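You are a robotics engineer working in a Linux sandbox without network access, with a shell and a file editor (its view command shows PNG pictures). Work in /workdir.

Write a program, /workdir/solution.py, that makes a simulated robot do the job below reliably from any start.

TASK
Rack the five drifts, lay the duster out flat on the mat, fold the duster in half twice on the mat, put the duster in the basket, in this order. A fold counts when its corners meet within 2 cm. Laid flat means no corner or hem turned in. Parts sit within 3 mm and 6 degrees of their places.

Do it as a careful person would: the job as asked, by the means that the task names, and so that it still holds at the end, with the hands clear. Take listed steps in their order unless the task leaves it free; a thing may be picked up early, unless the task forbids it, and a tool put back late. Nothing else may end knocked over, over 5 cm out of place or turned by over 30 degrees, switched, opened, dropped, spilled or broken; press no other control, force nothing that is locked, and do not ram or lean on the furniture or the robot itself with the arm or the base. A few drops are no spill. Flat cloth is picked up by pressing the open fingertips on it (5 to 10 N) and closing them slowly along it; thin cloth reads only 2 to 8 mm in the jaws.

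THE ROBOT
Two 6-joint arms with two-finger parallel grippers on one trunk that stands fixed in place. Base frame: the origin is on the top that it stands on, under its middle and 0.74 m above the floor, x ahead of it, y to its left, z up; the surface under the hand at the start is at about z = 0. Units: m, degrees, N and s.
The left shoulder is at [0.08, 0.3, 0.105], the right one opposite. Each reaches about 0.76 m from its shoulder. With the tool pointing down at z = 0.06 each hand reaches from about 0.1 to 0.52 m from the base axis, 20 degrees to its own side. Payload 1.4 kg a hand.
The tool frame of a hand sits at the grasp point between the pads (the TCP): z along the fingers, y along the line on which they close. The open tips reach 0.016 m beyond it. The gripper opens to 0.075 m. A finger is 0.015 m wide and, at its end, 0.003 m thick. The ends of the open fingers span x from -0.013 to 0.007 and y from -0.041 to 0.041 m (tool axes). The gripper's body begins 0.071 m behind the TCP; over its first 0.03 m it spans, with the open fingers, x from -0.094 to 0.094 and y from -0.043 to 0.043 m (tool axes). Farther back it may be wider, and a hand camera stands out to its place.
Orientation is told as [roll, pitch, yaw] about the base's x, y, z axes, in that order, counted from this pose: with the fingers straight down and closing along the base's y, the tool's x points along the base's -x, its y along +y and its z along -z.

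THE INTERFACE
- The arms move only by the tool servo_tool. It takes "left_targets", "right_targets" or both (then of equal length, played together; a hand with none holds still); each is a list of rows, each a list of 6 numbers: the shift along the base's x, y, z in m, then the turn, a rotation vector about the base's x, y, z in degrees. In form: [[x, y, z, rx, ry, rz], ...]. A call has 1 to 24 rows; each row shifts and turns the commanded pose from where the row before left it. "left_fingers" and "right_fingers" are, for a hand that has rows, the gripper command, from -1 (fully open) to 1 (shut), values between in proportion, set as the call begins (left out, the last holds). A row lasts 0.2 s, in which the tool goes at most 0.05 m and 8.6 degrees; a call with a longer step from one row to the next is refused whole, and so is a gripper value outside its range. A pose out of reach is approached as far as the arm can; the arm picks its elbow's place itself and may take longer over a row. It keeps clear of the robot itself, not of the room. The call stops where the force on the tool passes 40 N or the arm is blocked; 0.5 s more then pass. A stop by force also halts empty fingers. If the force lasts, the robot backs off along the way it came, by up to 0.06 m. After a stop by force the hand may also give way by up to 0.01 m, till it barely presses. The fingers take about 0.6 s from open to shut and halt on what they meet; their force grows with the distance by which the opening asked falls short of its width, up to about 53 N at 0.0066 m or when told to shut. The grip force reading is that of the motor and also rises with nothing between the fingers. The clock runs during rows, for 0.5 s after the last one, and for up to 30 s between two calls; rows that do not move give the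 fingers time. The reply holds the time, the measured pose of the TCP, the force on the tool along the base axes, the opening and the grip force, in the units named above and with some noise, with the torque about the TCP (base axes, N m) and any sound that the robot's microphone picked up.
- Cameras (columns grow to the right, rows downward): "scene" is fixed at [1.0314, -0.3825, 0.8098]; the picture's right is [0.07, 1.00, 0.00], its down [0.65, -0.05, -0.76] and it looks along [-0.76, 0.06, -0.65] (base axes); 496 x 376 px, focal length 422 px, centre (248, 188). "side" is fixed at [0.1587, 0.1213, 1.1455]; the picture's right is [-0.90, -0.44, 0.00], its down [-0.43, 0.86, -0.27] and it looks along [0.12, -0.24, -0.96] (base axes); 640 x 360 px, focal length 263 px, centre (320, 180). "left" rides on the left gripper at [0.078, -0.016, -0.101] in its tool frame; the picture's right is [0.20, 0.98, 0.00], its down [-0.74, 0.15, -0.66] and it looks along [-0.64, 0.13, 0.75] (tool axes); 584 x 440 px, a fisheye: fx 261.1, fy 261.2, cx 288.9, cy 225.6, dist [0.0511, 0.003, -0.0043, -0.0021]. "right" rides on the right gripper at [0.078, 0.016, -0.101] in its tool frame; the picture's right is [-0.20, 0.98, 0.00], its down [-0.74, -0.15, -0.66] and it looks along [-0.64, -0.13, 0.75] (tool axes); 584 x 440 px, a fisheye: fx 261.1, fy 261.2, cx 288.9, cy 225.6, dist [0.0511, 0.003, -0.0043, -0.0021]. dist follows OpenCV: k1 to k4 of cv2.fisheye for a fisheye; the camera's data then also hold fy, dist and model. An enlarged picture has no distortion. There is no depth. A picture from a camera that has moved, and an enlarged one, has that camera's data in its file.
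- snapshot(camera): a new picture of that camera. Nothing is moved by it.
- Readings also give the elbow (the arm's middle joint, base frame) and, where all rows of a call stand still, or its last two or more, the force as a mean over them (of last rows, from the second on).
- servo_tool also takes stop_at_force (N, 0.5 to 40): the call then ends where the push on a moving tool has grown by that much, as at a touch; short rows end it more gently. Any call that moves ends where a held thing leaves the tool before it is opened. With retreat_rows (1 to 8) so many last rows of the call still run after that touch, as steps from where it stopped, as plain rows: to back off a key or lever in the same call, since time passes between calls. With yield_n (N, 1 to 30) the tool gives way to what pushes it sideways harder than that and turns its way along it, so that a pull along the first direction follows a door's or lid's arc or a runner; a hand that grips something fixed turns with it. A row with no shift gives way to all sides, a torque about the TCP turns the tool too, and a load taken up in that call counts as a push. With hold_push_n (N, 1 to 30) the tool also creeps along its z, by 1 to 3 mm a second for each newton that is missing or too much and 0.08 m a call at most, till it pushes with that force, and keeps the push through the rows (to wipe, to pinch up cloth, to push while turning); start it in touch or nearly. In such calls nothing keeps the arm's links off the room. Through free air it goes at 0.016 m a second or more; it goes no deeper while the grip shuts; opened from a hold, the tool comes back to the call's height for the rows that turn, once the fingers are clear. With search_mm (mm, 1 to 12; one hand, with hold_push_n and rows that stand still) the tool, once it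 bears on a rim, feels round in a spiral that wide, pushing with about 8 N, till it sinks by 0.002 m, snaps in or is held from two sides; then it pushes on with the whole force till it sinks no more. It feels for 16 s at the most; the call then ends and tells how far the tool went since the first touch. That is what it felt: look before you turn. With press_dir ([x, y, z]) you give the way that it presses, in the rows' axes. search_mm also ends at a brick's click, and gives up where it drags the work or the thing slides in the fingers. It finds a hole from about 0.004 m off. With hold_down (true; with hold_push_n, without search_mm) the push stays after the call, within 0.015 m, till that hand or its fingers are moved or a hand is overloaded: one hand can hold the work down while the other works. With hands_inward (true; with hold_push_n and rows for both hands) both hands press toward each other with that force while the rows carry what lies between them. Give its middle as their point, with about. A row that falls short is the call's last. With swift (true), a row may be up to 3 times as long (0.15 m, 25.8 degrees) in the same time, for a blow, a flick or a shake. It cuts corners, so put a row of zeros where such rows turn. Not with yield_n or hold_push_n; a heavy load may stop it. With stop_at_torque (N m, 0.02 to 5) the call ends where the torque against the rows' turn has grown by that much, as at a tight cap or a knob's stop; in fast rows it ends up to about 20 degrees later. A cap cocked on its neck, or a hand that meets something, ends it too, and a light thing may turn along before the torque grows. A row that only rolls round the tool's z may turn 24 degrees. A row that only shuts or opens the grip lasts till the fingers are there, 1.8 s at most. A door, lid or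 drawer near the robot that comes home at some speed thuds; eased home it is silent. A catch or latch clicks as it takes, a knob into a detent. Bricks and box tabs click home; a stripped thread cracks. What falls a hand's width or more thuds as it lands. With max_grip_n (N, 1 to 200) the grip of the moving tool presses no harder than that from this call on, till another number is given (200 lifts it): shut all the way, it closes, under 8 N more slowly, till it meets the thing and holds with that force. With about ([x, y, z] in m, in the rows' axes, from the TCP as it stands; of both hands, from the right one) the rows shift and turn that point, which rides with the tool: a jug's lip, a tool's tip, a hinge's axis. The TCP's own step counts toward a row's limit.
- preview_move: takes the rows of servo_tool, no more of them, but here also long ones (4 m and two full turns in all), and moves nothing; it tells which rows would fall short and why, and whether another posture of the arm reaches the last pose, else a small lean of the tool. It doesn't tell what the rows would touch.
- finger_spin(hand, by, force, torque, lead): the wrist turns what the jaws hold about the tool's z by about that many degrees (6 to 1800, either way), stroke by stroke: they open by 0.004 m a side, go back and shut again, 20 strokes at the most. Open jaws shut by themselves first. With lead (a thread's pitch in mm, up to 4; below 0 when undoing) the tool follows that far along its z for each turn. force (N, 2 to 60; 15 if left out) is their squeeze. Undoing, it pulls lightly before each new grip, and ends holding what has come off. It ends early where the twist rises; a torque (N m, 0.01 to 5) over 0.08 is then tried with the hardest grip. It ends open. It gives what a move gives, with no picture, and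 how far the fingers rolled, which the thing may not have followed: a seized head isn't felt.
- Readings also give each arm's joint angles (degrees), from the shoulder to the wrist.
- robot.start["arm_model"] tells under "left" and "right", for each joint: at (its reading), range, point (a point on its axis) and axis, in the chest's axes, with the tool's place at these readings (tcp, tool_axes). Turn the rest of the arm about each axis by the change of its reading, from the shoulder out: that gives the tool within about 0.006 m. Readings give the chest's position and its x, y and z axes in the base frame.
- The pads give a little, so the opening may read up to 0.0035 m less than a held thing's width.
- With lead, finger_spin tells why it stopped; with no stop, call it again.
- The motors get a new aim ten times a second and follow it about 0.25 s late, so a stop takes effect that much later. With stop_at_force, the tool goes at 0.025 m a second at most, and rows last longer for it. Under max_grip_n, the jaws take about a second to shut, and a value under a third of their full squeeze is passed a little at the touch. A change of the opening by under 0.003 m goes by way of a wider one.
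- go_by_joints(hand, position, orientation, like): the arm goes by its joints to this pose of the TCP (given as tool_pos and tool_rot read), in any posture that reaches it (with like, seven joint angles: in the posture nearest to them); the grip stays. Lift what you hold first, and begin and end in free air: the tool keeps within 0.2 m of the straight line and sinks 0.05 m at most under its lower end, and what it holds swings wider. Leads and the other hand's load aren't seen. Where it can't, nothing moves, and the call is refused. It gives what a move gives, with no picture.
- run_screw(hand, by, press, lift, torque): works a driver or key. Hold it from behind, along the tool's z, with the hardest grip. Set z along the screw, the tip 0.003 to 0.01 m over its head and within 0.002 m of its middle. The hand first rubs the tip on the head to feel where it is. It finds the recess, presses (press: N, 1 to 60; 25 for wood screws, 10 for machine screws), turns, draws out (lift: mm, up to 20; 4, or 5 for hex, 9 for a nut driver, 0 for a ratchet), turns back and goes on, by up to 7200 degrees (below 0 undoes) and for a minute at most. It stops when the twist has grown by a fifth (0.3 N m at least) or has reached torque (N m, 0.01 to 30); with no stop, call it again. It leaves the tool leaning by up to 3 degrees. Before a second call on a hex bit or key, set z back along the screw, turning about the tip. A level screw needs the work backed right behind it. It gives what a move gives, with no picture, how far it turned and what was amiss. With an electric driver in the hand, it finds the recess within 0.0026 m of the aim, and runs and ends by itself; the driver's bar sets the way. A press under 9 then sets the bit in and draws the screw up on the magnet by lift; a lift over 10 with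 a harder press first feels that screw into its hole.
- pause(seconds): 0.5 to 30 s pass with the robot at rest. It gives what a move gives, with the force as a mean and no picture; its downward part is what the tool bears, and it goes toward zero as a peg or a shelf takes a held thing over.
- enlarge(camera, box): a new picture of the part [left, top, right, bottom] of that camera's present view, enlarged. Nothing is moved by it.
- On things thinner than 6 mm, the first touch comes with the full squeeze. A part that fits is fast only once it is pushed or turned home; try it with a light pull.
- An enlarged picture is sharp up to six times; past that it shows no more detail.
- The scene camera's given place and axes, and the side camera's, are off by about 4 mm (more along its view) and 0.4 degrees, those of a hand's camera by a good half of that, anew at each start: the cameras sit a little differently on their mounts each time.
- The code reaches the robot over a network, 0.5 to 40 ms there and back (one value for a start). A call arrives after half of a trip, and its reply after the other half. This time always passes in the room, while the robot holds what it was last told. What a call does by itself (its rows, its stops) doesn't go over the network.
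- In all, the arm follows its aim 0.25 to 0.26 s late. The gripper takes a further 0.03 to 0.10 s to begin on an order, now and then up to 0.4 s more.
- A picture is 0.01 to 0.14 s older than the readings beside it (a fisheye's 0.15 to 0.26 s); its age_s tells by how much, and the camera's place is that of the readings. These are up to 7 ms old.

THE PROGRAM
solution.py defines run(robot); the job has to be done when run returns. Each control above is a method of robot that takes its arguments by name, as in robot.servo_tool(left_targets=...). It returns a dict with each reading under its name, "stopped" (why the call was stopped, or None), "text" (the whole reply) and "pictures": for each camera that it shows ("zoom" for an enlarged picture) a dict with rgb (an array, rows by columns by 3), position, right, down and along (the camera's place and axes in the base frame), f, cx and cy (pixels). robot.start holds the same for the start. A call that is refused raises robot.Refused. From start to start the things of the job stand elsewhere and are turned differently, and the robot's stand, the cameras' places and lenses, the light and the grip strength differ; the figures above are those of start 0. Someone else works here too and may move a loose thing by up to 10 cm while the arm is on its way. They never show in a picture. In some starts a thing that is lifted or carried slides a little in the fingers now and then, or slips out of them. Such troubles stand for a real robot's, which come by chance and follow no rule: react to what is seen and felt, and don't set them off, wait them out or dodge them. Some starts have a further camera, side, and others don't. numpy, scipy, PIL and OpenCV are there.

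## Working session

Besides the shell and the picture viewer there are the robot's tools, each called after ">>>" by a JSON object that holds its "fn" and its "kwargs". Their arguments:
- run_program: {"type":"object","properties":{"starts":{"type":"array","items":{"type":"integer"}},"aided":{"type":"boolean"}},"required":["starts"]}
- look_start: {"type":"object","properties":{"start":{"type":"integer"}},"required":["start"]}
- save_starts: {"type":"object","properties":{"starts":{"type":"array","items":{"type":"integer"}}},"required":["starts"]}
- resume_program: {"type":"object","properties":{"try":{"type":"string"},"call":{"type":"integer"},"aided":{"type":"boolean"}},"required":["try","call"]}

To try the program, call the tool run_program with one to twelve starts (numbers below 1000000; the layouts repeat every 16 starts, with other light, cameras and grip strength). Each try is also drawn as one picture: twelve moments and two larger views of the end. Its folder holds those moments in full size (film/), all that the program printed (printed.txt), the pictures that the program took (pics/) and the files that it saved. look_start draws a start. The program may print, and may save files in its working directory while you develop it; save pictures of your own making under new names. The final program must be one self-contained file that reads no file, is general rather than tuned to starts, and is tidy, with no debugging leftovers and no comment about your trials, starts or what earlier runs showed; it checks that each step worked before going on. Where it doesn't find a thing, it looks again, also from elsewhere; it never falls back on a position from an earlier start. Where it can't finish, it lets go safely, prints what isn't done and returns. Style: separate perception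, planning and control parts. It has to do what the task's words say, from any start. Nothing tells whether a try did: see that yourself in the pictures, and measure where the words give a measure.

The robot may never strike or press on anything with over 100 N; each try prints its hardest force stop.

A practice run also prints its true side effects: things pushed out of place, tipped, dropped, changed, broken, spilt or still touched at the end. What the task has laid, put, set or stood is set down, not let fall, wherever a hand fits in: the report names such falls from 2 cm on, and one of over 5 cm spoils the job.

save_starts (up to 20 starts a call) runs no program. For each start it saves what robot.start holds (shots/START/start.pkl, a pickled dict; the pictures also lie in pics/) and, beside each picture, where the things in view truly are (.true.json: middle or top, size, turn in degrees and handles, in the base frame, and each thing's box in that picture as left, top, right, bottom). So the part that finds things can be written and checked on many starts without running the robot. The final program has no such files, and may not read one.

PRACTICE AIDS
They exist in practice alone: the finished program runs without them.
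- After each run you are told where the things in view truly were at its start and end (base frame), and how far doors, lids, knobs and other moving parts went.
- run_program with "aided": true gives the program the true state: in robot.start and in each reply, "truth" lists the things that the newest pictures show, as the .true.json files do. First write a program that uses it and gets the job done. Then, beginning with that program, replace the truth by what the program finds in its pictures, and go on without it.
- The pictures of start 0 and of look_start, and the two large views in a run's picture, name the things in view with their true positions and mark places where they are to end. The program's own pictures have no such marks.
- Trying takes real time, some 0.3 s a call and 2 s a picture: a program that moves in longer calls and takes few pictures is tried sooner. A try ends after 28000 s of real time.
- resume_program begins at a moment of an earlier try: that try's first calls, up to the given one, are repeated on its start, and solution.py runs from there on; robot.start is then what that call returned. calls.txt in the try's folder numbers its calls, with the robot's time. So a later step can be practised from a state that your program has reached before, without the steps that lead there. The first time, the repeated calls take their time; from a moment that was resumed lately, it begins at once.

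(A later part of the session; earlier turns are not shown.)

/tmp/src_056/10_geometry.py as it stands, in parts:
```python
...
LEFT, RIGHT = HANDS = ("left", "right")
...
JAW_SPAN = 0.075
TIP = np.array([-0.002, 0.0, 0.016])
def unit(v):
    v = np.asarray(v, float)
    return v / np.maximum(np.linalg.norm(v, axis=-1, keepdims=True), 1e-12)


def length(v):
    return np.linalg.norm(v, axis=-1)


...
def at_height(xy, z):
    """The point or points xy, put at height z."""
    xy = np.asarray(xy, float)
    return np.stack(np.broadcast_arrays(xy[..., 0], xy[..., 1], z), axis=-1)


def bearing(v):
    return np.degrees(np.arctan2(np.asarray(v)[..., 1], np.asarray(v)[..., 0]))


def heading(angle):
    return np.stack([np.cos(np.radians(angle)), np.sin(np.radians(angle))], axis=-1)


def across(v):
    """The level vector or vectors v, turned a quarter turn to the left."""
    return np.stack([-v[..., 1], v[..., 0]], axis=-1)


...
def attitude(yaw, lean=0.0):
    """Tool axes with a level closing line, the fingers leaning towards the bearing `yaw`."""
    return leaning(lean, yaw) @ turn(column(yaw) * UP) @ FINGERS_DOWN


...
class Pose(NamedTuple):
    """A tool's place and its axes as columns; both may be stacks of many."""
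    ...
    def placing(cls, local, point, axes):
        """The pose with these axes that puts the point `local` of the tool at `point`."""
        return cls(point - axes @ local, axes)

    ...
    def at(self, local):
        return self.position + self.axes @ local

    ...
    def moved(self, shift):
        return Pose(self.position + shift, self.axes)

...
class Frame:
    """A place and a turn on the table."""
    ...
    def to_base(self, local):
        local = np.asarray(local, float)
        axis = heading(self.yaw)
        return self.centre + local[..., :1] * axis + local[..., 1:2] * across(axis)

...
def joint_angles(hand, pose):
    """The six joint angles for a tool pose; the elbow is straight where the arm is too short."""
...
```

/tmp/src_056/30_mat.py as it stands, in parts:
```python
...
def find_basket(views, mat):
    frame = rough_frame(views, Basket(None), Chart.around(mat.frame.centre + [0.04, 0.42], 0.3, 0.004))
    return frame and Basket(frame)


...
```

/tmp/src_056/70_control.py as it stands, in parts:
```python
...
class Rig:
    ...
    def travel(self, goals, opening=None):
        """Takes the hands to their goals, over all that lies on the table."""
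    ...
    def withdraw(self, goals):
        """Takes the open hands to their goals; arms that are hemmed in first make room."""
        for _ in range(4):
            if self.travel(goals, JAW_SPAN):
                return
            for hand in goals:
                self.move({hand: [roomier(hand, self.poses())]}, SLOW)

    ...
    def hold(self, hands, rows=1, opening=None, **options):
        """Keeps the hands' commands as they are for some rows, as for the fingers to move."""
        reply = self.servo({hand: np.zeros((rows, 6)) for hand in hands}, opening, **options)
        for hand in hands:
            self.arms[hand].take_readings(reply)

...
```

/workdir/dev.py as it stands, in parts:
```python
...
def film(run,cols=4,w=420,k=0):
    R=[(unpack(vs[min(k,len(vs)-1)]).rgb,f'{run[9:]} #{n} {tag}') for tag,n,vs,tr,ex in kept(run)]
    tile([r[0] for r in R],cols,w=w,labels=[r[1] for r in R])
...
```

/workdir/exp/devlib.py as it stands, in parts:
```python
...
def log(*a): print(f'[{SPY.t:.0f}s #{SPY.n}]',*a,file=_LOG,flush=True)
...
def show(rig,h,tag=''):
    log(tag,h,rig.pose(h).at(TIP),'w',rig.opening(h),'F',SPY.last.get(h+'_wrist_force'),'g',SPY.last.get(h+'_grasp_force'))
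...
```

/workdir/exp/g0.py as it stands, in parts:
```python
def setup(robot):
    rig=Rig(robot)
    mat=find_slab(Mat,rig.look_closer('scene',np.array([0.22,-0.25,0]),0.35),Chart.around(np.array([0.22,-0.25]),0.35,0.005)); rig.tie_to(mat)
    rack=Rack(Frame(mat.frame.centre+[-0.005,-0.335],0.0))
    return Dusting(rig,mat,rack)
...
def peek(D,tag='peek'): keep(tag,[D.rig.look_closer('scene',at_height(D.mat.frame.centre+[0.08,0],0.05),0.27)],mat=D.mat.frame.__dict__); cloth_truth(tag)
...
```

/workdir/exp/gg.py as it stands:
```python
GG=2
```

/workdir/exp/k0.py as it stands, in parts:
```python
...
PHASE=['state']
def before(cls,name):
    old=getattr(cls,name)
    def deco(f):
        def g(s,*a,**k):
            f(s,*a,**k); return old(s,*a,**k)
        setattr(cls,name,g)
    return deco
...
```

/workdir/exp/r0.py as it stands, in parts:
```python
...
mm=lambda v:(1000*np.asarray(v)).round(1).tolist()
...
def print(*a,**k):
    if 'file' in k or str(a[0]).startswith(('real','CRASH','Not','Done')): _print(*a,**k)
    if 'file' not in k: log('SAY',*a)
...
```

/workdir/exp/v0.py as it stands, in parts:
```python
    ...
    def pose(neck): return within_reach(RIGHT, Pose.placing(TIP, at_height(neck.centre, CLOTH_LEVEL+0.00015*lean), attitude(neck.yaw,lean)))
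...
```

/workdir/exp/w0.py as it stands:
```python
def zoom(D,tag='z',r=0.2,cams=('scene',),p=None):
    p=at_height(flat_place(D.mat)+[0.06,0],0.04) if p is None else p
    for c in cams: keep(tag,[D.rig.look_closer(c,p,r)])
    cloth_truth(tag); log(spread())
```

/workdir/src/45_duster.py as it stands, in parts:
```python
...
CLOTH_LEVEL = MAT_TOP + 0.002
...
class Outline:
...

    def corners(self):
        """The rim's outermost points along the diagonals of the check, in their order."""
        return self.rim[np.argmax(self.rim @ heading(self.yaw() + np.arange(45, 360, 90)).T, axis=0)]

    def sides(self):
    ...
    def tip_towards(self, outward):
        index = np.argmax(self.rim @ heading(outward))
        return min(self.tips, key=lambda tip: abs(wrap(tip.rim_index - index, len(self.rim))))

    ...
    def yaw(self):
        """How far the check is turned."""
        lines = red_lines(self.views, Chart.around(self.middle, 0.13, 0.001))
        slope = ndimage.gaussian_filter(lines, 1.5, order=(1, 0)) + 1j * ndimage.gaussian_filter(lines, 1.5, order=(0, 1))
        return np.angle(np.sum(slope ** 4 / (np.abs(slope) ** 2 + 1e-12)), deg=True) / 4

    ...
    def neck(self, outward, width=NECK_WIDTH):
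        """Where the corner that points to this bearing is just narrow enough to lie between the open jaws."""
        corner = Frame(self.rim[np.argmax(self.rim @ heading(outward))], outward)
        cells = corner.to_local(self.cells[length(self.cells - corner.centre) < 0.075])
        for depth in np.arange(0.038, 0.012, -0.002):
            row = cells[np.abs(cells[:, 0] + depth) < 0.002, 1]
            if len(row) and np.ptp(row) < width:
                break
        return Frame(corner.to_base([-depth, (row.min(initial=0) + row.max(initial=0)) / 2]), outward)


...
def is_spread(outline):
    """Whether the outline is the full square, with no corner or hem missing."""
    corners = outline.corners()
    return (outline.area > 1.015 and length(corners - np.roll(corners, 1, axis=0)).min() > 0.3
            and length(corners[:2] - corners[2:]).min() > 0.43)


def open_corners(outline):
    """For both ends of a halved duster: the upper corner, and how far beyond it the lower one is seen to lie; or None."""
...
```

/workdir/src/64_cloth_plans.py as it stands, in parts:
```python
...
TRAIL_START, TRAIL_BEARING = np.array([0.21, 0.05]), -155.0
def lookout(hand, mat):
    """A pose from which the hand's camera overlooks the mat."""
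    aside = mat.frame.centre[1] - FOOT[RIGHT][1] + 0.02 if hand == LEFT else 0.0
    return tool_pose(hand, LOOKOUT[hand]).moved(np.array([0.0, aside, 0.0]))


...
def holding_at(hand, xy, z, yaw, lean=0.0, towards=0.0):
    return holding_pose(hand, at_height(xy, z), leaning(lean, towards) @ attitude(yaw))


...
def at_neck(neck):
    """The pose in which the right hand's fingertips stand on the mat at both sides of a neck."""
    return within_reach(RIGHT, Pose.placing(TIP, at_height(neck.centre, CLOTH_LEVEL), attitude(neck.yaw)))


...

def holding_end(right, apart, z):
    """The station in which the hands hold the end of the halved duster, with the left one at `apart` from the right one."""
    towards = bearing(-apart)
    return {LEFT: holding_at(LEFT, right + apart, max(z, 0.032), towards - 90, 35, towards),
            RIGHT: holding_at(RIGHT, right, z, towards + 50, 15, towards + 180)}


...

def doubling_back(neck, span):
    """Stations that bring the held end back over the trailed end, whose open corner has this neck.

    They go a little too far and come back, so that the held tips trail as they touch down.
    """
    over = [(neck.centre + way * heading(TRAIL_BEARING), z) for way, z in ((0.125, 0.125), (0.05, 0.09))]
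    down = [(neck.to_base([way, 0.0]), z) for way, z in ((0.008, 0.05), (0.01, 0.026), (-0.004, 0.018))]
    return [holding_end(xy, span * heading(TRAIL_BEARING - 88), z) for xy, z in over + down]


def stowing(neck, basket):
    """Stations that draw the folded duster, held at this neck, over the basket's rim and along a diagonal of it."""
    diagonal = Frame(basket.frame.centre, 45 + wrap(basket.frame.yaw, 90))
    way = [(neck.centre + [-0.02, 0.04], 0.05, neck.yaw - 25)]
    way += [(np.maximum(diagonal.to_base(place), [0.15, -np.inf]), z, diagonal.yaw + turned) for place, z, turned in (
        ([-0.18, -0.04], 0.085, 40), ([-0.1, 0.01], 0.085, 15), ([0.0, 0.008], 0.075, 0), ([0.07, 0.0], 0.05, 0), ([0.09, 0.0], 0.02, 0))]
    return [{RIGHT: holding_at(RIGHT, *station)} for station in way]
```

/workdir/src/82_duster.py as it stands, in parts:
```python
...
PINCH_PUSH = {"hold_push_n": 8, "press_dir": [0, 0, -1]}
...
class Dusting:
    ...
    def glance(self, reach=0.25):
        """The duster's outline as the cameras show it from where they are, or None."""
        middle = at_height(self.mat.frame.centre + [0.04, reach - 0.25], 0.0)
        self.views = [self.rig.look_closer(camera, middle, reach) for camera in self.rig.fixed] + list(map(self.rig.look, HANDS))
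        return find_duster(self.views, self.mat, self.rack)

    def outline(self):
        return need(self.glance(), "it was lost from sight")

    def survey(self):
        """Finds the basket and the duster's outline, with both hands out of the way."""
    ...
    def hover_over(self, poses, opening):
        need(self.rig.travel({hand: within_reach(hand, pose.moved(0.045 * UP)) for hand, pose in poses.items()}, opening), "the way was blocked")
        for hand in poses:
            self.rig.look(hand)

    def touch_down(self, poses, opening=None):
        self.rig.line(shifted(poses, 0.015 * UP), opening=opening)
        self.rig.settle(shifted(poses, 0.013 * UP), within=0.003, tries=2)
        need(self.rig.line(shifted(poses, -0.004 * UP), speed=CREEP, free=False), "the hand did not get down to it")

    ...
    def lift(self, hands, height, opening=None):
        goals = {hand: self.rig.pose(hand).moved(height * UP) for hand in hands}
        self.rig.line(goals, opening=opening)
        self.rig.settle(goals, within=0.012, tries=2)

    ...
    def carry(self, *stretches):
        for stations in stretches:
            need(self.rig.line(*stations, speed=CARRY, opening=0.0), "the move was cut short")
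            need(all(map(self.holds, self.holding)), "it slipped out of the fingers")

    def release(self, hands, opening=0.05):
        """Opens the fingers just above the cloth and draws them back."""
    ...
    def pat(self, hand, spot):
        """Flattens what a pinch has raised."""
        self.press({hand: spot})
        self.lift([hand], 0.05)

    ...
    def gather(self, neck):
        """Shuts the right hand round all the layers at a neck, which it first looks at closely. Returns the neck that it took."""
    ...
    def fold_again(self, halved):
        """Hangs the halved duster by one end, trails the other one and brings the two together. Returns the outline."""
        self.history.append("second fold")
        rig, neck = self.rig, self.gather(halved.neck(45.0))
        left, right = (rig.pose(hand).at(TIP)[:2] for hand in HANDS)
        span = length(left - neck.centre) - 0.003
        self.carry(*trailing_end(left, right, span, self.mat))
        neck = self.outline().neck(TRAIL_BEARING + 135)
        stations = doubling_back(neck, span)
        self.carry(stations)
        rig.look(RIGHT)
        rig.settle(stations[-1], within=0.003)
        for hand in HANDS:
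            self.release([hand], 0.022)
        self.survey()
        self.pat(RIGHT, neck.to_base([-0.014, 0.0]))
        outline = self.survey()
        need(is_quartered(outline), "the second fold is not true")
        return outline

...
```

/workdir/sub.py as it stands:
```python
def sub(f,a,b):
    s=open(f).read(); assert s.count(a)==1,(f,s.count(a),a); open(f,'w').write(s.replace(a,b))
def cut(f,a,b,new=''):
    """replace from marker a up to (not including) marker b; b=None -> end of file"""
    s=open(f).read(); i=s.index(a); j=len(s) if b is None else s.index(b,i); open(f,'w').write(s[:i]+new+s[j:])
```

View /workdir/my/m.png

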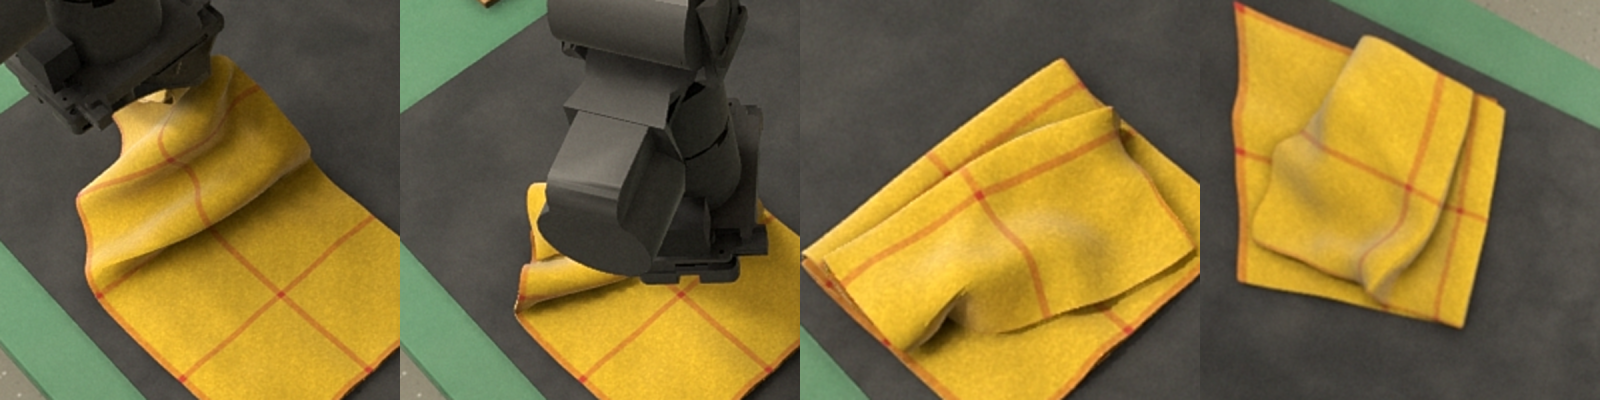

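```bash
cd /workdir && ls runs | grep -e ^022; cat exp/h2.py | head -30; python3 - <<'E'
from dev import *
film('022_start65',cols=6,w=260)
E
```

```text
022_start65
def closeup(D,r=0.2):
    p=(D.rig.pose(RIGHT).at(TIP)+D.rig.pose(LEFT).at(TIP))*[.5,.5,0.2]
    for c in D.rig.fixed: keep('sc',[D.rig.look_closer(c,p,r)],mat=D.mat.frame.__dict__)
    cloth_truth()
def main(robot):
    D=setup(robot); rig=D.rig
    o=D.survey(); m,aside=plan_u(o.corners(),D.mat)
    for h in (RIGHT,LEFT):
        g=m.grips[h]; rig.travel({h:within_reach(h,g.pose.moved(-(0.11 if h==LEFT else 0.045)*g.pose.axes[:,2]))}); rig.look(h)
        D.touch_down({h:g.pose},g.opening); rig.hold([h],rows=5,**PINCH_PUSH); tipview(D,h); rig.hold([h],rows=6,opening=0.0,**PINCH_PUSH); rig.hold([h],opening=0.0)
        D.lift([h],0.015); show(rig,h); tipview(D,h)
        if h==RIGHT: rig.line({h:aside}); rig.settle({h:aside},0.004)
    for s in m.stretches: rig.line(*s,speed=0.14); closeup(D)
    D.release(HANDS); D.survey(); gaps()
```

View /workdir/my/m.png

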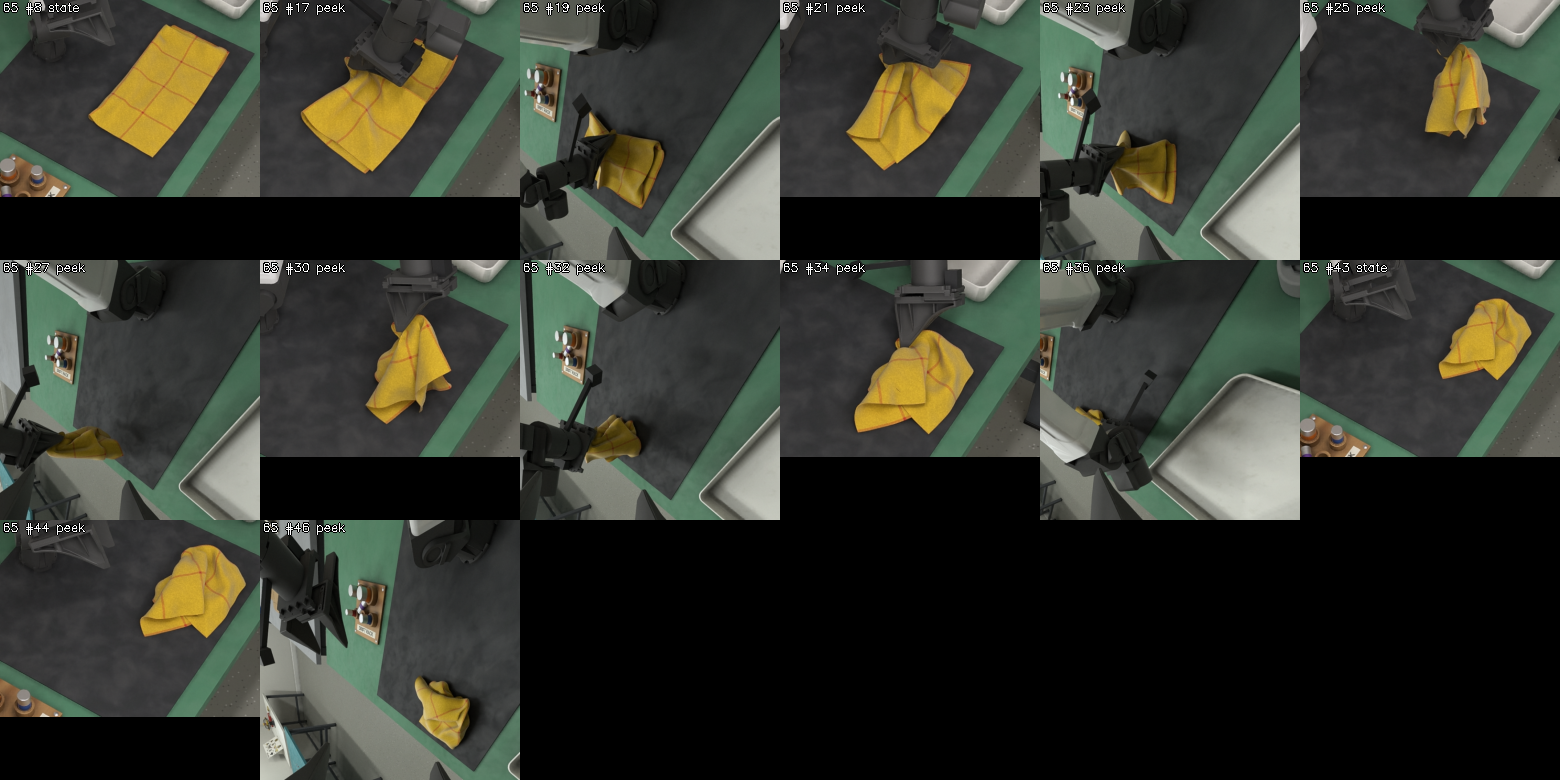

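```bash
cd /workdir
cat > exp/w3.py <<'E'
def main(robot):
    D=setup(robot); rig=D.rig; D.holding={RIGHT}
    rig.travel({LEFT:lookout(LEFT,D.mat).moved(np.array([0.05,0.1,0]))})
    l,r=np.array([0.264,-0.137]),rig.pose(RIGHT).at(TIP)[:2]; mid=(l+r)/2
    def st(x,y,z,a): return {RIGHT:holding_at(RIGHT,mid+[x,y],z,-88+a)}
    for aa in ARC:
        D.carry([st(*a) for a in aa]); zoom(D,r=0.16,p=at_height(mid+[0.06,0.03],0.03)); show(rig,RIGHT)
    zoom(D,cams=(RIGHT,),r=0.1,p=rig.pose(RIGHT).at(TIP))
    D.release([RIGHT],0.02); D.survey(); zoom(D,cams=('scene',RIGHT),r=0.12,p=at_height(mid+[0.06,0.08],0.01))
E
echo "ARC=[[(0,-0.115,0.08,0),(0,-0.07,0.135,10)],[(0,-0.01,0.15,50)],[(0.01,0.06,0.13,120)],[(0.015,0.11,0.085,180)],[(0.0,0.14,0.04,190),(-0.005,0.145,0.02,180)]]" > exp/gg.py; ./mk r0 g0 k0 w0 gg w3
```

```text
(no output)
```

>>> {"fn": "resume_program", "kwargs": {"try": "059_start102", "call": 428, "aided": true}}

```text
start 102: the program ran to its end; ended at 605 s after 29 calls; force stops 0; side effects: none; picture: runs/060_start102/film.png
truly, at the start (base frame, m): red bearing drift middle [0.347, -0.655, 0.025], turned -113.0 degrees; purple bearing drift middle [0.392, -0.455, 0.025], turned -76.0 degrees; blue bearing drift middle [0.327, -0.498, 0.025], turned 173.0 degrees; green bearing drift middle [0.408, -0.546, 0.025], turned 87.0 degrees; orange bearing drift middle [0.295, -0.696, 0.025], turned -63.0 degrees; duster middle [0.183, -0.155, 0.027], its own corners [[0.144, -0.205, 0.004], [0.087, -0.149, 0.005], [0.217, -0.168, 0.067], [0.267, -0.205, 0.004]], 19% lying open; mat top [0.22, -0.2, 0.003], turned 90.0 degrees; cloth basket top [0.261, 0.221, 0.004], turned 83.0 degrees; basket middle [0.261, 0.221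, 0.02], turned 83.0 degrees; clipboard middle [-0.105, -0.62, 0.009], turned 176.0 degrees
truly, at the end (base frame, m): red bearing drift middle [0.227, -0.583, 0.033], turned -121.0 degrees; purple bearing drift middle [0.227, -0.535, 0.033], turned -101.0 degrees; blue bearing drift middle [0.227, -0.487, 0.033], turned 163.0 degrees; green bearing drift middle [0.175, -0.563, 0.033], turned 62.0 degrees; orange bearing drift middle [0.175, -0.507, 0.033], turned -43.0 degrees; duster middle [0.308, -0.184, 0.013], its own corners [[0.405, -0.107, 0.009], [0.405, -0.109, 0.004], [0.342, -0.242, 0.012], [0.338, -0.244, 0.008]], 23% lying open; mat top [0.22, -0.2, 0.003], turned 90.0 degrees; cloth basket top [0.261, 0.221, 0.004], turned 83.0 degrees; basket middle [0.261, 0.221, 0.02], turned 83.0 degrees
real 47 cpu 2
```

```bash
cd /workdir && ./show 5 320 | grep -v -e "^\[[0-9]*s #[0-9]*\] 0"
```

```text
060_start102
[583s #6] z TRUE [[0.405, -0.107, 0.009], [0.405, -0.109, 0.004], [0.311, -0.401, 0.004], [0.316, -0.4, 0.01]] 0.39 0.121
[583s #6]  right [ 0.25  -0.341  0.111] w 0.0022 F [-0.2, -1.2, -1.3] g 54.8
[585s #8] z TRUE [[0.405, -0.107, 0.008], [0.405, -0.109, 0.004], [0.263, -0.348, 0.018], [0.272, -0.343, 0.02]] 0.27 0.163
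[585s #8]  right [ 0.267 -0.287  0.151] w 0.0022 F [-1.9, 0.1, -2.6] g 54.9
[588s #10] z TRUE [[0.405, -0.107, 0.009], [0.405, -0.109, 0.004], [0.324, -0.274, 0.006], [0.322, -0.267, 0.008]] 0.25 0.144
[588s #10]  right [ 0.278 -0.215  0.13 ] w 0.0022 F [-2.3, -2.2, -2.2] g 55.1
[591s #12] z TRUE [[0.405, -0.107, 0.009], [0.405, -0.109, 0.004], [0.339, -0.254, 0.009], [0.331, -0.256, 0.008]] 0.23 0.098
[591s #12]  right [ 0.279 -0.167  0.083] w 0.0022 F [0.2, -0.4, 0.7] g 55.2
[592s #14] z TRUE [[0.405, -0.107, 0.009], [0.405, -0.109, 0.004], [0.342, -0.234, 0.015], [0.335, -0.241, 0.01]] 0.22 0.036
[592s #14]  right [ 0.261 -0.133  0.02 ] w 0.0022 F [0.4, 0.2, 2.6] g 55.0
[592s #16] z TRUE [[0.405, -0.107, 0.009], [0.405, -0.109, 0.004], [0.342, -0.234, 0.015], [0.335, -0.241, 0.01]] 0.22 0.036
[604s #24] STATE TRUE [[0.405, -0.107, 0.009], [0.405, -0.109, 0.004], [0.342, -0.242, 0.012], [0.338, -0.244, 0.008]] 0.23 0.043
[604s #24]   area 0.24 [169.5, 180.0] 01:5 23:6 open 0.23 [([253.9, -219.3], 0.44), ([298.9, -279.3], 0.3), ([393.4, -231.3], 0.43), ([406.9, -111.3], 0.3), ([253.9, -111
[604s #29] z TRUE [[0.405, -0.107, 0.009], [0.405, -0.109, 0.004], [0.342, -0.242, 0.012], [0.338, -0.244, 0.008]] 0.23 0.043
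```

View /workdir/my/m.png

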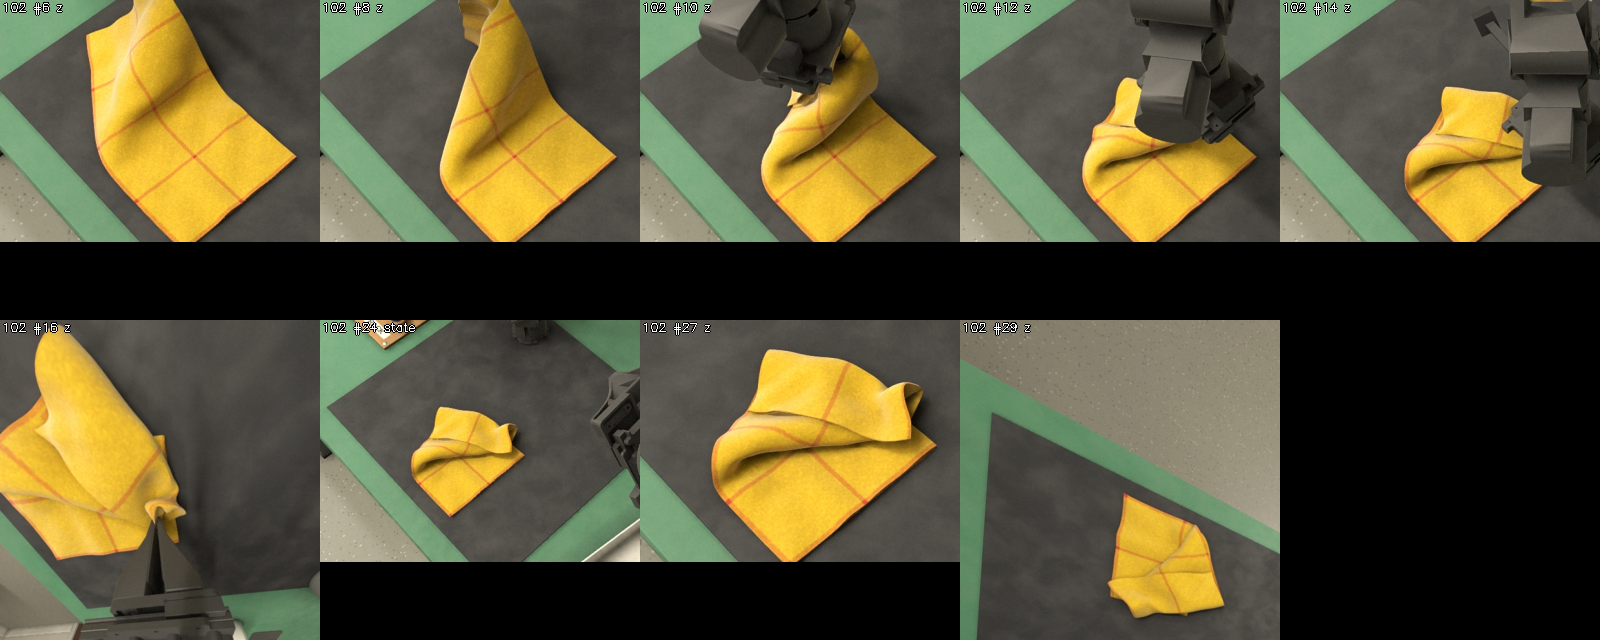

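```bash
cd /workdir
cat > exp/w4.py <<'E'
def nudge(D,o,d,w0=0.07):
    rig=D.rig
    corner=o.tip_towards(-45).point
    P={RIGHT:Pose.placing(TIP,at_height(corner+[-0.028,0.006],CLOTH_LEVEL),attitude(0))}
    D.hover_over(P,JAW_SPAN); D.touch_down(P,w0); rig.hold([RIGHT],rows=5,**PINCH_PUSH); zoom(D,cams=(RIGHT,),r=0.07,p=rig.pose(RIGHT).at(TIP))
    rig.hold([RIGHT],rows=3,opening=w0-d,**PINCH_PUSH); zoom(D,cams=(RIGHT,),r=0.07,p=rig.pose(RIGHT).at(TIP)); show(rig,RIGHT)
    D.lift([RIGHT],0.05); rig.withdraw({RIGHT:lookout(RIGHT,D.mat)}); o=D.outline(); open_corners(o); return o
def main(robot):
    D=setup(robot); D.holding={LEFT}; o=D.glance(); D.basket=find_basket(D.views+list(map(D.rig.look,D.rig.fixed)),D.mat)
    o=nudge(D,o,0.026)
    try: D.fold_again(o)
    except Mishap as e: print('Not',e)
@before(Dusting,'release')
def _(s,hands,*a):
    if PHASE[0]=='fold_again' and LEFT in hands: peek(s); show(s.rig,RIGHT); show(s.rig,LEFT)
E
./mk r0 g0 k0 w0 v0 w4
```

```text
(no output)
```

>>> {"fn": "resume_program", "kwargs": {"try": "050_start102", "call": 441, "aided": true}}

```text
start 102: the program ran to its end; ended at 674 s after 81 calls; force stops 0; side effects: none; picture: runs/061_start102/film.png
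truly, at the start (base frame, m): red bearing drift middle [0.347, -0.655, 0.025], turned -113.0 degrees; purple bearing drift middle [0.392, -0.455, 0.025], turned -76.0 degrees; blue bearing drift middle [0.327, -0.498, 0.025], turned 173.0 degrees; green bearing drift middle [0.408, -0.546, 0.025], turned 87.0 degrees; orange bearing drift middle [0.295, -0.696, 0.025], turned -63.0 degrees; duster middle [0.183, -0.155, 0.027], its own corners [[0.144, -0.205, 0.004], [0.087, -0.149, 0.005], [0.217, -0.168, 0.067], [0.267, -0.205, 0.004]], 19% lying open; mat top [0.22, -0.2, 0.003], turned 90.0 degrees; cloth basket top [0.261, 0.221, 0.004], turned 83.0 degrees; basket middle [0.261, 0.221, 0.02], turned 83.0 degrees; clipboard middle [-0.105, -0.62, 0.009], turned 176.0 degrees
truly, at the end (base frame, m): red bearing drift middle [0.227, -0.583, 0.033], turned -121.0 degrees; purple bearing drift middle [0.227, -0.535, 0.033], turned -101.0 degrees; blue bearing drift middle [0.227, -0.487, 0.033], turned 164.0 degrees; green bearing drift middle [0.175, -0.563, 0.033], turned 62.0 degrees; orange bearing drift middle [0.175, -0.507, 0.033], turned -43.0 degrees; duster middle [0.327, -0.232, 0.009], its own corners [[0.434, -0.267, 0.011], [0.407, -0.268, 0.007], [0.423, -0.263, 0.005], [0.412, -0.271, 0.004]], 27% lying open; mat top [0.22, -0.2, 0.003], turned 90.0 degrees; cloth basket top [0.261, 0.221, 0.004], turned 83.0 degrees; basket middle [0.261, 0.221, 0.02], turned 83.0 degrees
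real 163 cpu 9
```

```bash
cd /workdir && ./show 6 266 | grep -v -e "^\[[0-9]*s #[0-9]*\] 0"
```

```text
061_start102
[579s #7] STATE TRUE [[0.419, -0.103, 0.009], [0.42, -0.106, 0.004], [0.416, -0.423, 0.004], [0.417, -0.418, 0.012]] 0.5 0.024
[579s #7]   area 0.52 [162.0, 318.0] 01:6 23:9 open 0.5 [([264.2, -425.1], 0.28), ([420.2, -426.6], 0.28), ([403.7, -108.6], 0.35), ([280.7, -110.1], 0.19), ([268.7, -159
[593s #18] z TRUE [[0.419, -0.102, 0.008], [0.42, -0.105, 0.004], [0.416, -0.422, 0.005], [0.417, -0.417, 0.013]] 0.5 0.027
[595s #21] z TRUE [[0.419, -0.103, 0.008], [0.42, -0.105, 0.004], [0.416, -0.422, 0.005], [0.416, -0.42, 0.012]] 0.51 0.027
[595s #21]  right [ 0.392 -0.413  0.002] w 0.044 F [0.2, 1.2, 11.0] g 0.4
[603s #28] STATE TRUE [[0.419, -0.103, 0.008], [0.419, -0.105, 0.004], [0.416, -0.422, 0.004], [0.416, -0.42, 0.012]] 0.51 0.029
[603s #28]   area 0.51 [161.2, 318.9] 01:4 23:8 open 0.51 [([264.2, -423.6], 0.29), ([418.7, -428.1], 0.29), ([418.7, -120.6], 0.33), ([291.2, -116.1], 0.3), ([270.2, -15
[603s #28]   OPEN 0 [3.0, -0.1] true [0.0, -2.0, -8.0] upper err [1.4, -6.9]
[603s #28]   OPEN 1 [0.0, 0.0] true [0.0, -2.0, -4.0] upper err [2.5, -7.7]
[603s #28] PHASE fold_again 01:4 23:8 open 0.51
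[623s #42]   shut {'right': (0.0026, 34.2)}
[623s #43] GATHERED TRUE [[0.409, -0.107, 0.023], [0.404, -0.111, 0.017], [0.417, -0.422, 0.004], [0.417, -0.418, 0.011]] 0.48 0.039
[623s #43] GATHER 0 [406.2, -122.7] [[5.5, 5.9, 4.8], [-0.9, 6.6, -1.2]]
[632s #49] STATE TRUE [[0.243, -0.334, 0.151], [0.239, -0.331, 0.146], [0.425, -0.261, 0.013], [0.415, -0.268, 0.004]] 0.35 0.166
[632s #49]   area 0.35 [179.4, 218.0] 01:7 23:15 open 0.35
[641s #55] peek TRUE [[0.405, -0.259, 0.018], [0.398, -0.256, 0.013], [0.422, -0.26, 0.012], [0.412, -0.271, 0.004]] 0.24 0.052
[641s #55]  right [ 0.401 -0.262  0.017] w 0.0024 F [3.6, -0.2, -0.4] g 34.1
[641s #55]  left [ 0.346 -0.152  0.035] w 0.0026 F [-2.0, 3.3, 0.5] g 8.1
[653s #64] STATE TRUE [[0.425, -0.265, 0.022], [0.404, -0.264, 0.009], [0.422, -0.263, 0.013], [0.412, -0.271, 0.004]] 0.25 0.035
[653s #64]   area 0.26 [162.6, 166.6] 01:25 02:10 03:23 12:18 13:12 23:16 open 0.25
[673s #79] STATE TRUE [[0.434, -0.267, 0.011], [0.407, -0.268, 0.007], [0.423, -0.263, 0.005], [0.412, -0.271, 0.004]] 0.27 0.023
[673s #79]   area 0.27 [164.5, 166.3] 01:27 02:13 03:23 12:17 13:7 23:14 open 0.27
```

View /workdir/my/m.png

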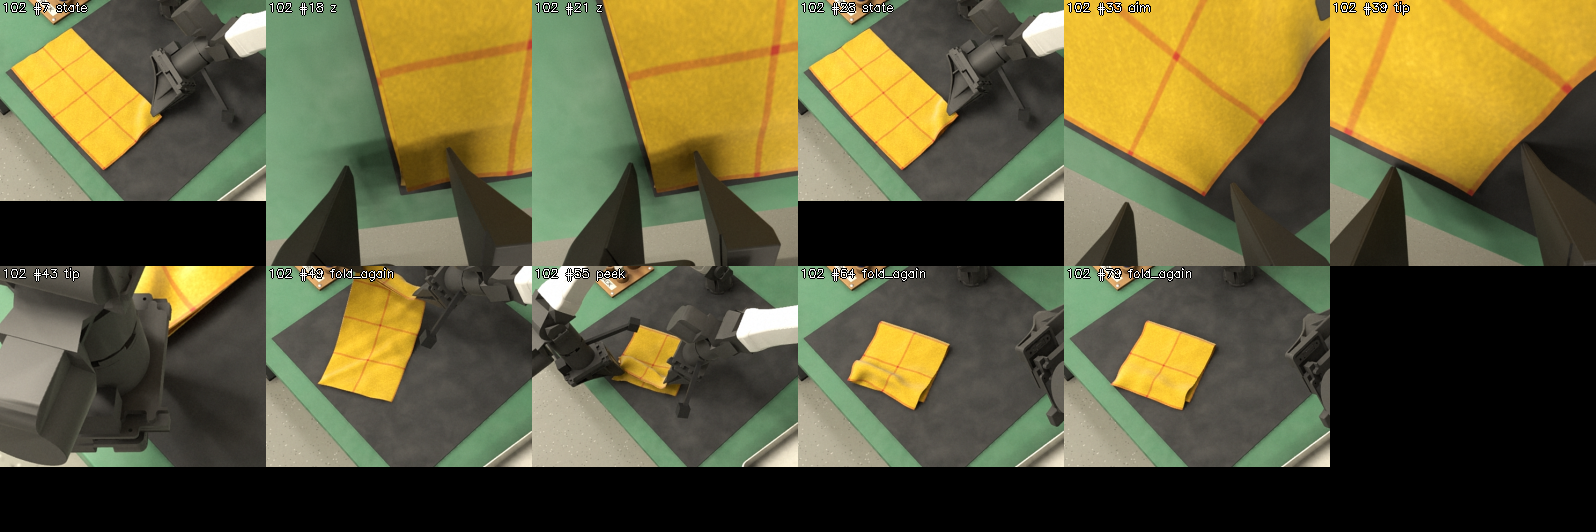

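```bash
cd /workdir
python3 - <<'E'
from sub import *
f='src/64_cloth_plans.py'
sub(f,'''def holding_end(right, apart, z):''','''def holding_end(right, apart, z, ahead=0.0):''')
sub(f,'''    towards = bearing(-apart)
''','''    towards, lean = bearing(-apart), 15 * unit(apart) + ahead * across(unit(-apart))
''')
sub(f,'towards + 50, 15, towards + 180)}','towards + 50, length(lean), bearing(lean))}')
cut(f,'def doubling_back','def stowing','''def doubling_back(corner, span):
    """Stations that bring the held end back over the trailed end, whose upper layer has its open corner here.

    They come in low, which keeps the cloth taut; the hands draw together, so that neither pulls on the other.
    """
    goal = corner + [-0.013, -0.002]
    return [holding_end(goal + way * heading(TRAIL_BEARING), (span - slack) * heading(TRAIL_BEARING - 90), z, ahead)
            for way, z, ahead, slack in ((0.14, 0.115, 8, 0.0), (0.08, 0.065, 20, 0.002), (0.035, 0.032, 28, 0.004), (0.0, 0.018, 28, 0.006))]


''')
f='src/82_duster.py'
sub(f,'''        neck = self.outline().neck(TRAIL_BEARING + 135)
        stations = doubling_back(neck, span)
''','''        corner = self.outline().outermost(TRAIL_BEARING + 135)
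        stations = doubling_back(corner, span)
''')
sub(f,'self.pat(RIGHT, neck.to_base([-0.014, 0.0]))','self.pat(RIGHT, corner - 0.035 * heading(TRAIL_BEARING + 135))')
f='src/45_duster.py'
sub(f,'''    def corners(self):
        """The rim's outermost points along the diagonals of the check, in their order."""
        return self.rim[np.argmax(self.rim @ heading(self.yaw() + np.arange(45, 360, 90)).T, axis=0)]
''','''    def outermost(self, outward):
        """The point of the rim that lies farthest towards this bearing, or one for each of many."""
        return self.rim[np.argmax(self.rim @ heading(outward).T, axis=0)]
''')
sub(f,'corners = outline.corners()','corners = outline.outermost(outline.yaw() + np.arange(45, 360, 90))')
sub(f,'Frame(self.rim[np.argmax(self.rim @ heading(outward))], outward)','Frame(self.outermost(outward), outward)')
E
cat > exp/v1.py <<'E'
def main(robot):
    D=setup(robot); D.holding={LEFT}; o=D.glance(); D.basket=find_basket(D.views+list(map(D.rig.look,D.rig.fixed)),D.mat)
    try: D.fold_again(o)
    except Mishap as e: print('Not',e)
E
cat >> exp/v0.py <<'E'
@before(Dusting,'release')
def _(s,hands,*a):
    if PHASE[0]=='fold_again':
        zoom(s,'rel',r=0.12,p=s.rig.pose(RIGHT).at(TIP)+[-0.04,0.03,0])
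        if LEFT in hands: show(s.rig,RIGHT); show(s.rig,LEFT); log('  z axes',{h:s.rig.pose(h).axes[:,2] for h in HANDS})
_db=doubling_back
def doubling_back(corner,span): log('TAIL',mm(corner),mm(span)); return _db(corner,span)
E
./mk r0 g0 k0 w0 v0 v1
```

```text
(no output)
```

>>> {"fn": "resume_program", "kwargs": {"try": "050_start102", "call": 441, "aided": true}}

```text
start 102: the program ran to its end; ended at 653 s after 63 calls; force stops 0; side effects: none; picture: runs/062_start102/film.png
truly, at the start (base frame, m): red bearing drift middle [0.347, -0.655, 0.025], turned -113.0 degrees; purple bearing drift middle [0.392, -0.455, 0.025], turned -76.0 degrees; blue bearing drift middle [0.327, -0.498, 0.025], turned 173.0 degrees; green bearing drift middle [0.408, -0.546, 0.025], turned 87.0 degrees; orange bearing drift middle [0.295, -0.696, 0.025], turned -63.0 degrees; duster middle [0.183, -0.155, 0.027], its own corners [[0.144, -0.205, 0.004], [0.087, -0.149, 0.005], [0.217, -0.168, 0.067], [0.267, -0.205, 0.004]], 19% lying open; mat top [0.22, -0.2, 0.003], turned 90.0 degrees; cloth basket top [0.261, 0.221, 0.004], turned 83.0 degrees; basket middle [0.261, 0.221, 0.02], turned 83.0 degrees; clipboard middle [-0.105, -0.62, 0.009], turned 176.0 degrees
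truly, at the end (base frame, m): red bearing drift middle [0.227, -0.583, 0.033], turned -121.0 degrees; purple bearing drift middle [0.227, -0.535, 0.033], turned -101.0 degrees; blue bearing drift middle [0.227, -0.487, 0.033], turned 164.0 degrees; green bearing drift middle [0.175, -0.563, 0.033], turned 62.0 degrees; orange bearing drift middle [0.175, -0.507, 0.033], turned -43.0 degrees; duster middle [0.321, -0.261, 0.009], its own corners [[0.419, -0.314, 0.013], [0.426, -0.306, 0.004], [0.418, -0.282, 0.008], [0.4, -0.302, 0.004]], 28% lying open; mat top [0.22, -0.2, 0.003], turned 90.0 degrees; cloth basket top [0.261, 0.221, 0.004], turned 83.0 degrees; basket middle [0.261, 0.221, 0.02], turned 83.0 degrees
real 131 cpu 8
```

```bash
cd /workdir && ./show 5 320 | grep -v -e "^\[[0-9]*s #[0-9]*\] 0"
```

```text
062_start102
[579s #7] STATE TRUE [[0.419, -0.103, 0.009], [0.42, -0.106, 0.004], [0.416, -0.423, 0.004], [0.417, -0.418, 0.012]] 0.5 0.024
[579s #7]   area 0.52 [162.0, 318.0] 01:6 23:9 open 0.5 [([264.2, -425.1], 0.28), ([420.2, -426.6], 0.28), ([403.7, -108.6], 0.35), ([280.7, -110.1], 0.19), ([268.7, -159
[579s #9] PHASE fold_again 01:6 23:9 open 0.5
[600s #22]   shut {'right': (0.0031, 54.9)}
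[600s #23] GATHERED TRUE [[0.418, -0.111, 0.046], [0.415, -0.115, 0.031], [0.432, -0.398, 0.004], [0.431, -0.395, 0.009]] 0.46 0.054
[600s #23] GATHER 0 [407.7, -119.7] [[15.3, 2.6, 18.2], [10.4, 1.9, 3.2]]
[609s #29] STATE TRUE [[0.249, -0.343, 0.167], [0.247, -0.34, 0.151], [0.411, -0.292, 0.01], [0.401, -0.302, 0.004]] 0.32 0.173
[609s #29]   area 0.33 [184.3, 201.4] 01:16 23:15 open 0.32
[609s #29] TAIL [414.2, -299.1] 125.6
[616s #34] rel TRUE [[0.41, -0.313, 0.037], [0.412, -0.306, 0.022], [0.415, -0.284, 0.016], [0.4, -0.302, 0.004]] 0.24 0.049
[616s #34]  right [ 0.401 -0.304  0.018] w 0.0031 F [-3.7, 0.7, 1.0] g 55.1
[616s #34]  left [ 0.351 -0.194  0.033] w 0.0026 F [-2.1, 5.1, -0.3] g 7.8
[616s #34]   z axes {'left': array([ 0.244, -0.523, -0.817]), 'right': array([ 0.318,  0.407, -0.856])}
[620s #37] rel TRUE [[0.411, -0.313, 0.037], [0.413, -0.305, 0.023], [0.415, -0.284, 0.016], [0.4, -0.302, 0.004]] 0.25 0.039
[629s #44] STATE TRUE [[0.413, -0.318, 0.038], [0.408, -0.318, 0.018], [0.415, -0.284, 0.016], [0.4, -0.302, 0.004]] 0.26 0.04
[629s #44]   area 0.27 [167.3, 177.4] 01:21 02:41 03:40 12:35 13:23 23:26 open 0.26
[652s #61] STATE TRUE [[0.419, -0.314, 0.013], [0.426, -0.306, 0.004], [0.418, -0.282, 0.008], [0.4, -0.302, 0.004]] 0.28 0.024
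[652s #61]   area 0.28 [167.8, 175.7] 01:14 02:32 03:24 12:26 13:26 23:27 open 0.28
```

View /workdir/my/m.png

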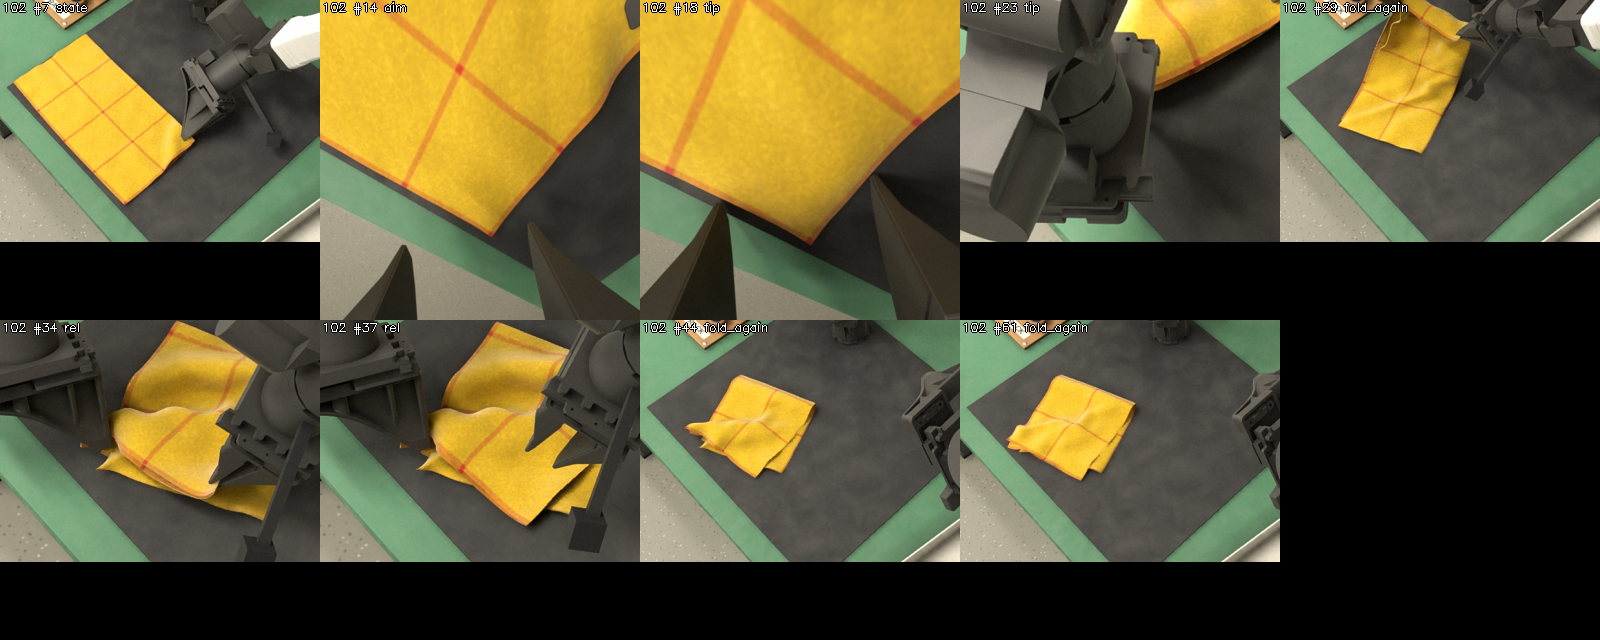

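```bash
cd /workdir
cat > exp/w5.py <<'E'
def main(robot):
    D=setup(robot); rig=D.rig; o=D.survey()
    neck=D.gather(o.neck(OUT)); p=rig.pose(RIGHT); y0=bearing(p.axes[:,1])-90; log('yaw',y0,neck.yaw)
    def st(x,y,z,a,lean=0,to=0): return {RIGHT:holding_at(RIGHT,np.array([x,y]),z,y0+a,lean,to)}
    for aa in ARC:
        D.carry([st(*a) for a in aa]); zoom(D,r=0.16,p=rig.pose(RIGHT).at(TIP)*[1,1,0.5],cams=('scene',LEFT)); show(rig,RIGHT)
    D.release([RIGHT],0.025); D.survey()
E
grep -n "def at_neck" -A3 src/64_cloth_plans.py; python3 - <<'E'
from dev import *
for yaw in (140,160,-135):
    p=at_neck(Frame(np.array([0.24,-0.22]),yaw)); print(joint_angles(RIGHT,p),p.axes[:,2])
E
```

```text
249:def at_neck(neck):
250-    """The pose in which the right hand's fingertips stand on the mat at both sides of a neck."""
251-    return within_reach(RIGHT, Pose.placing(TIP, at_height(neck.centre, CLOTH_LEVEL), attitude(neck.yaw)))
252-
[  35.8972  -15.35    142.0462   53.3038   90.     -104.1028] [ 0.  0. -1.]
[  47.7586  -63.973   172.6546   38.7525  103.5972 -116.2303] [ 0.5258  0.2293 -0.8192]
[   0.2244 -109.3118  181.5217   62.3627   72.4455  142.6202] [ 0.678   0.3043 -0.6691]
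```

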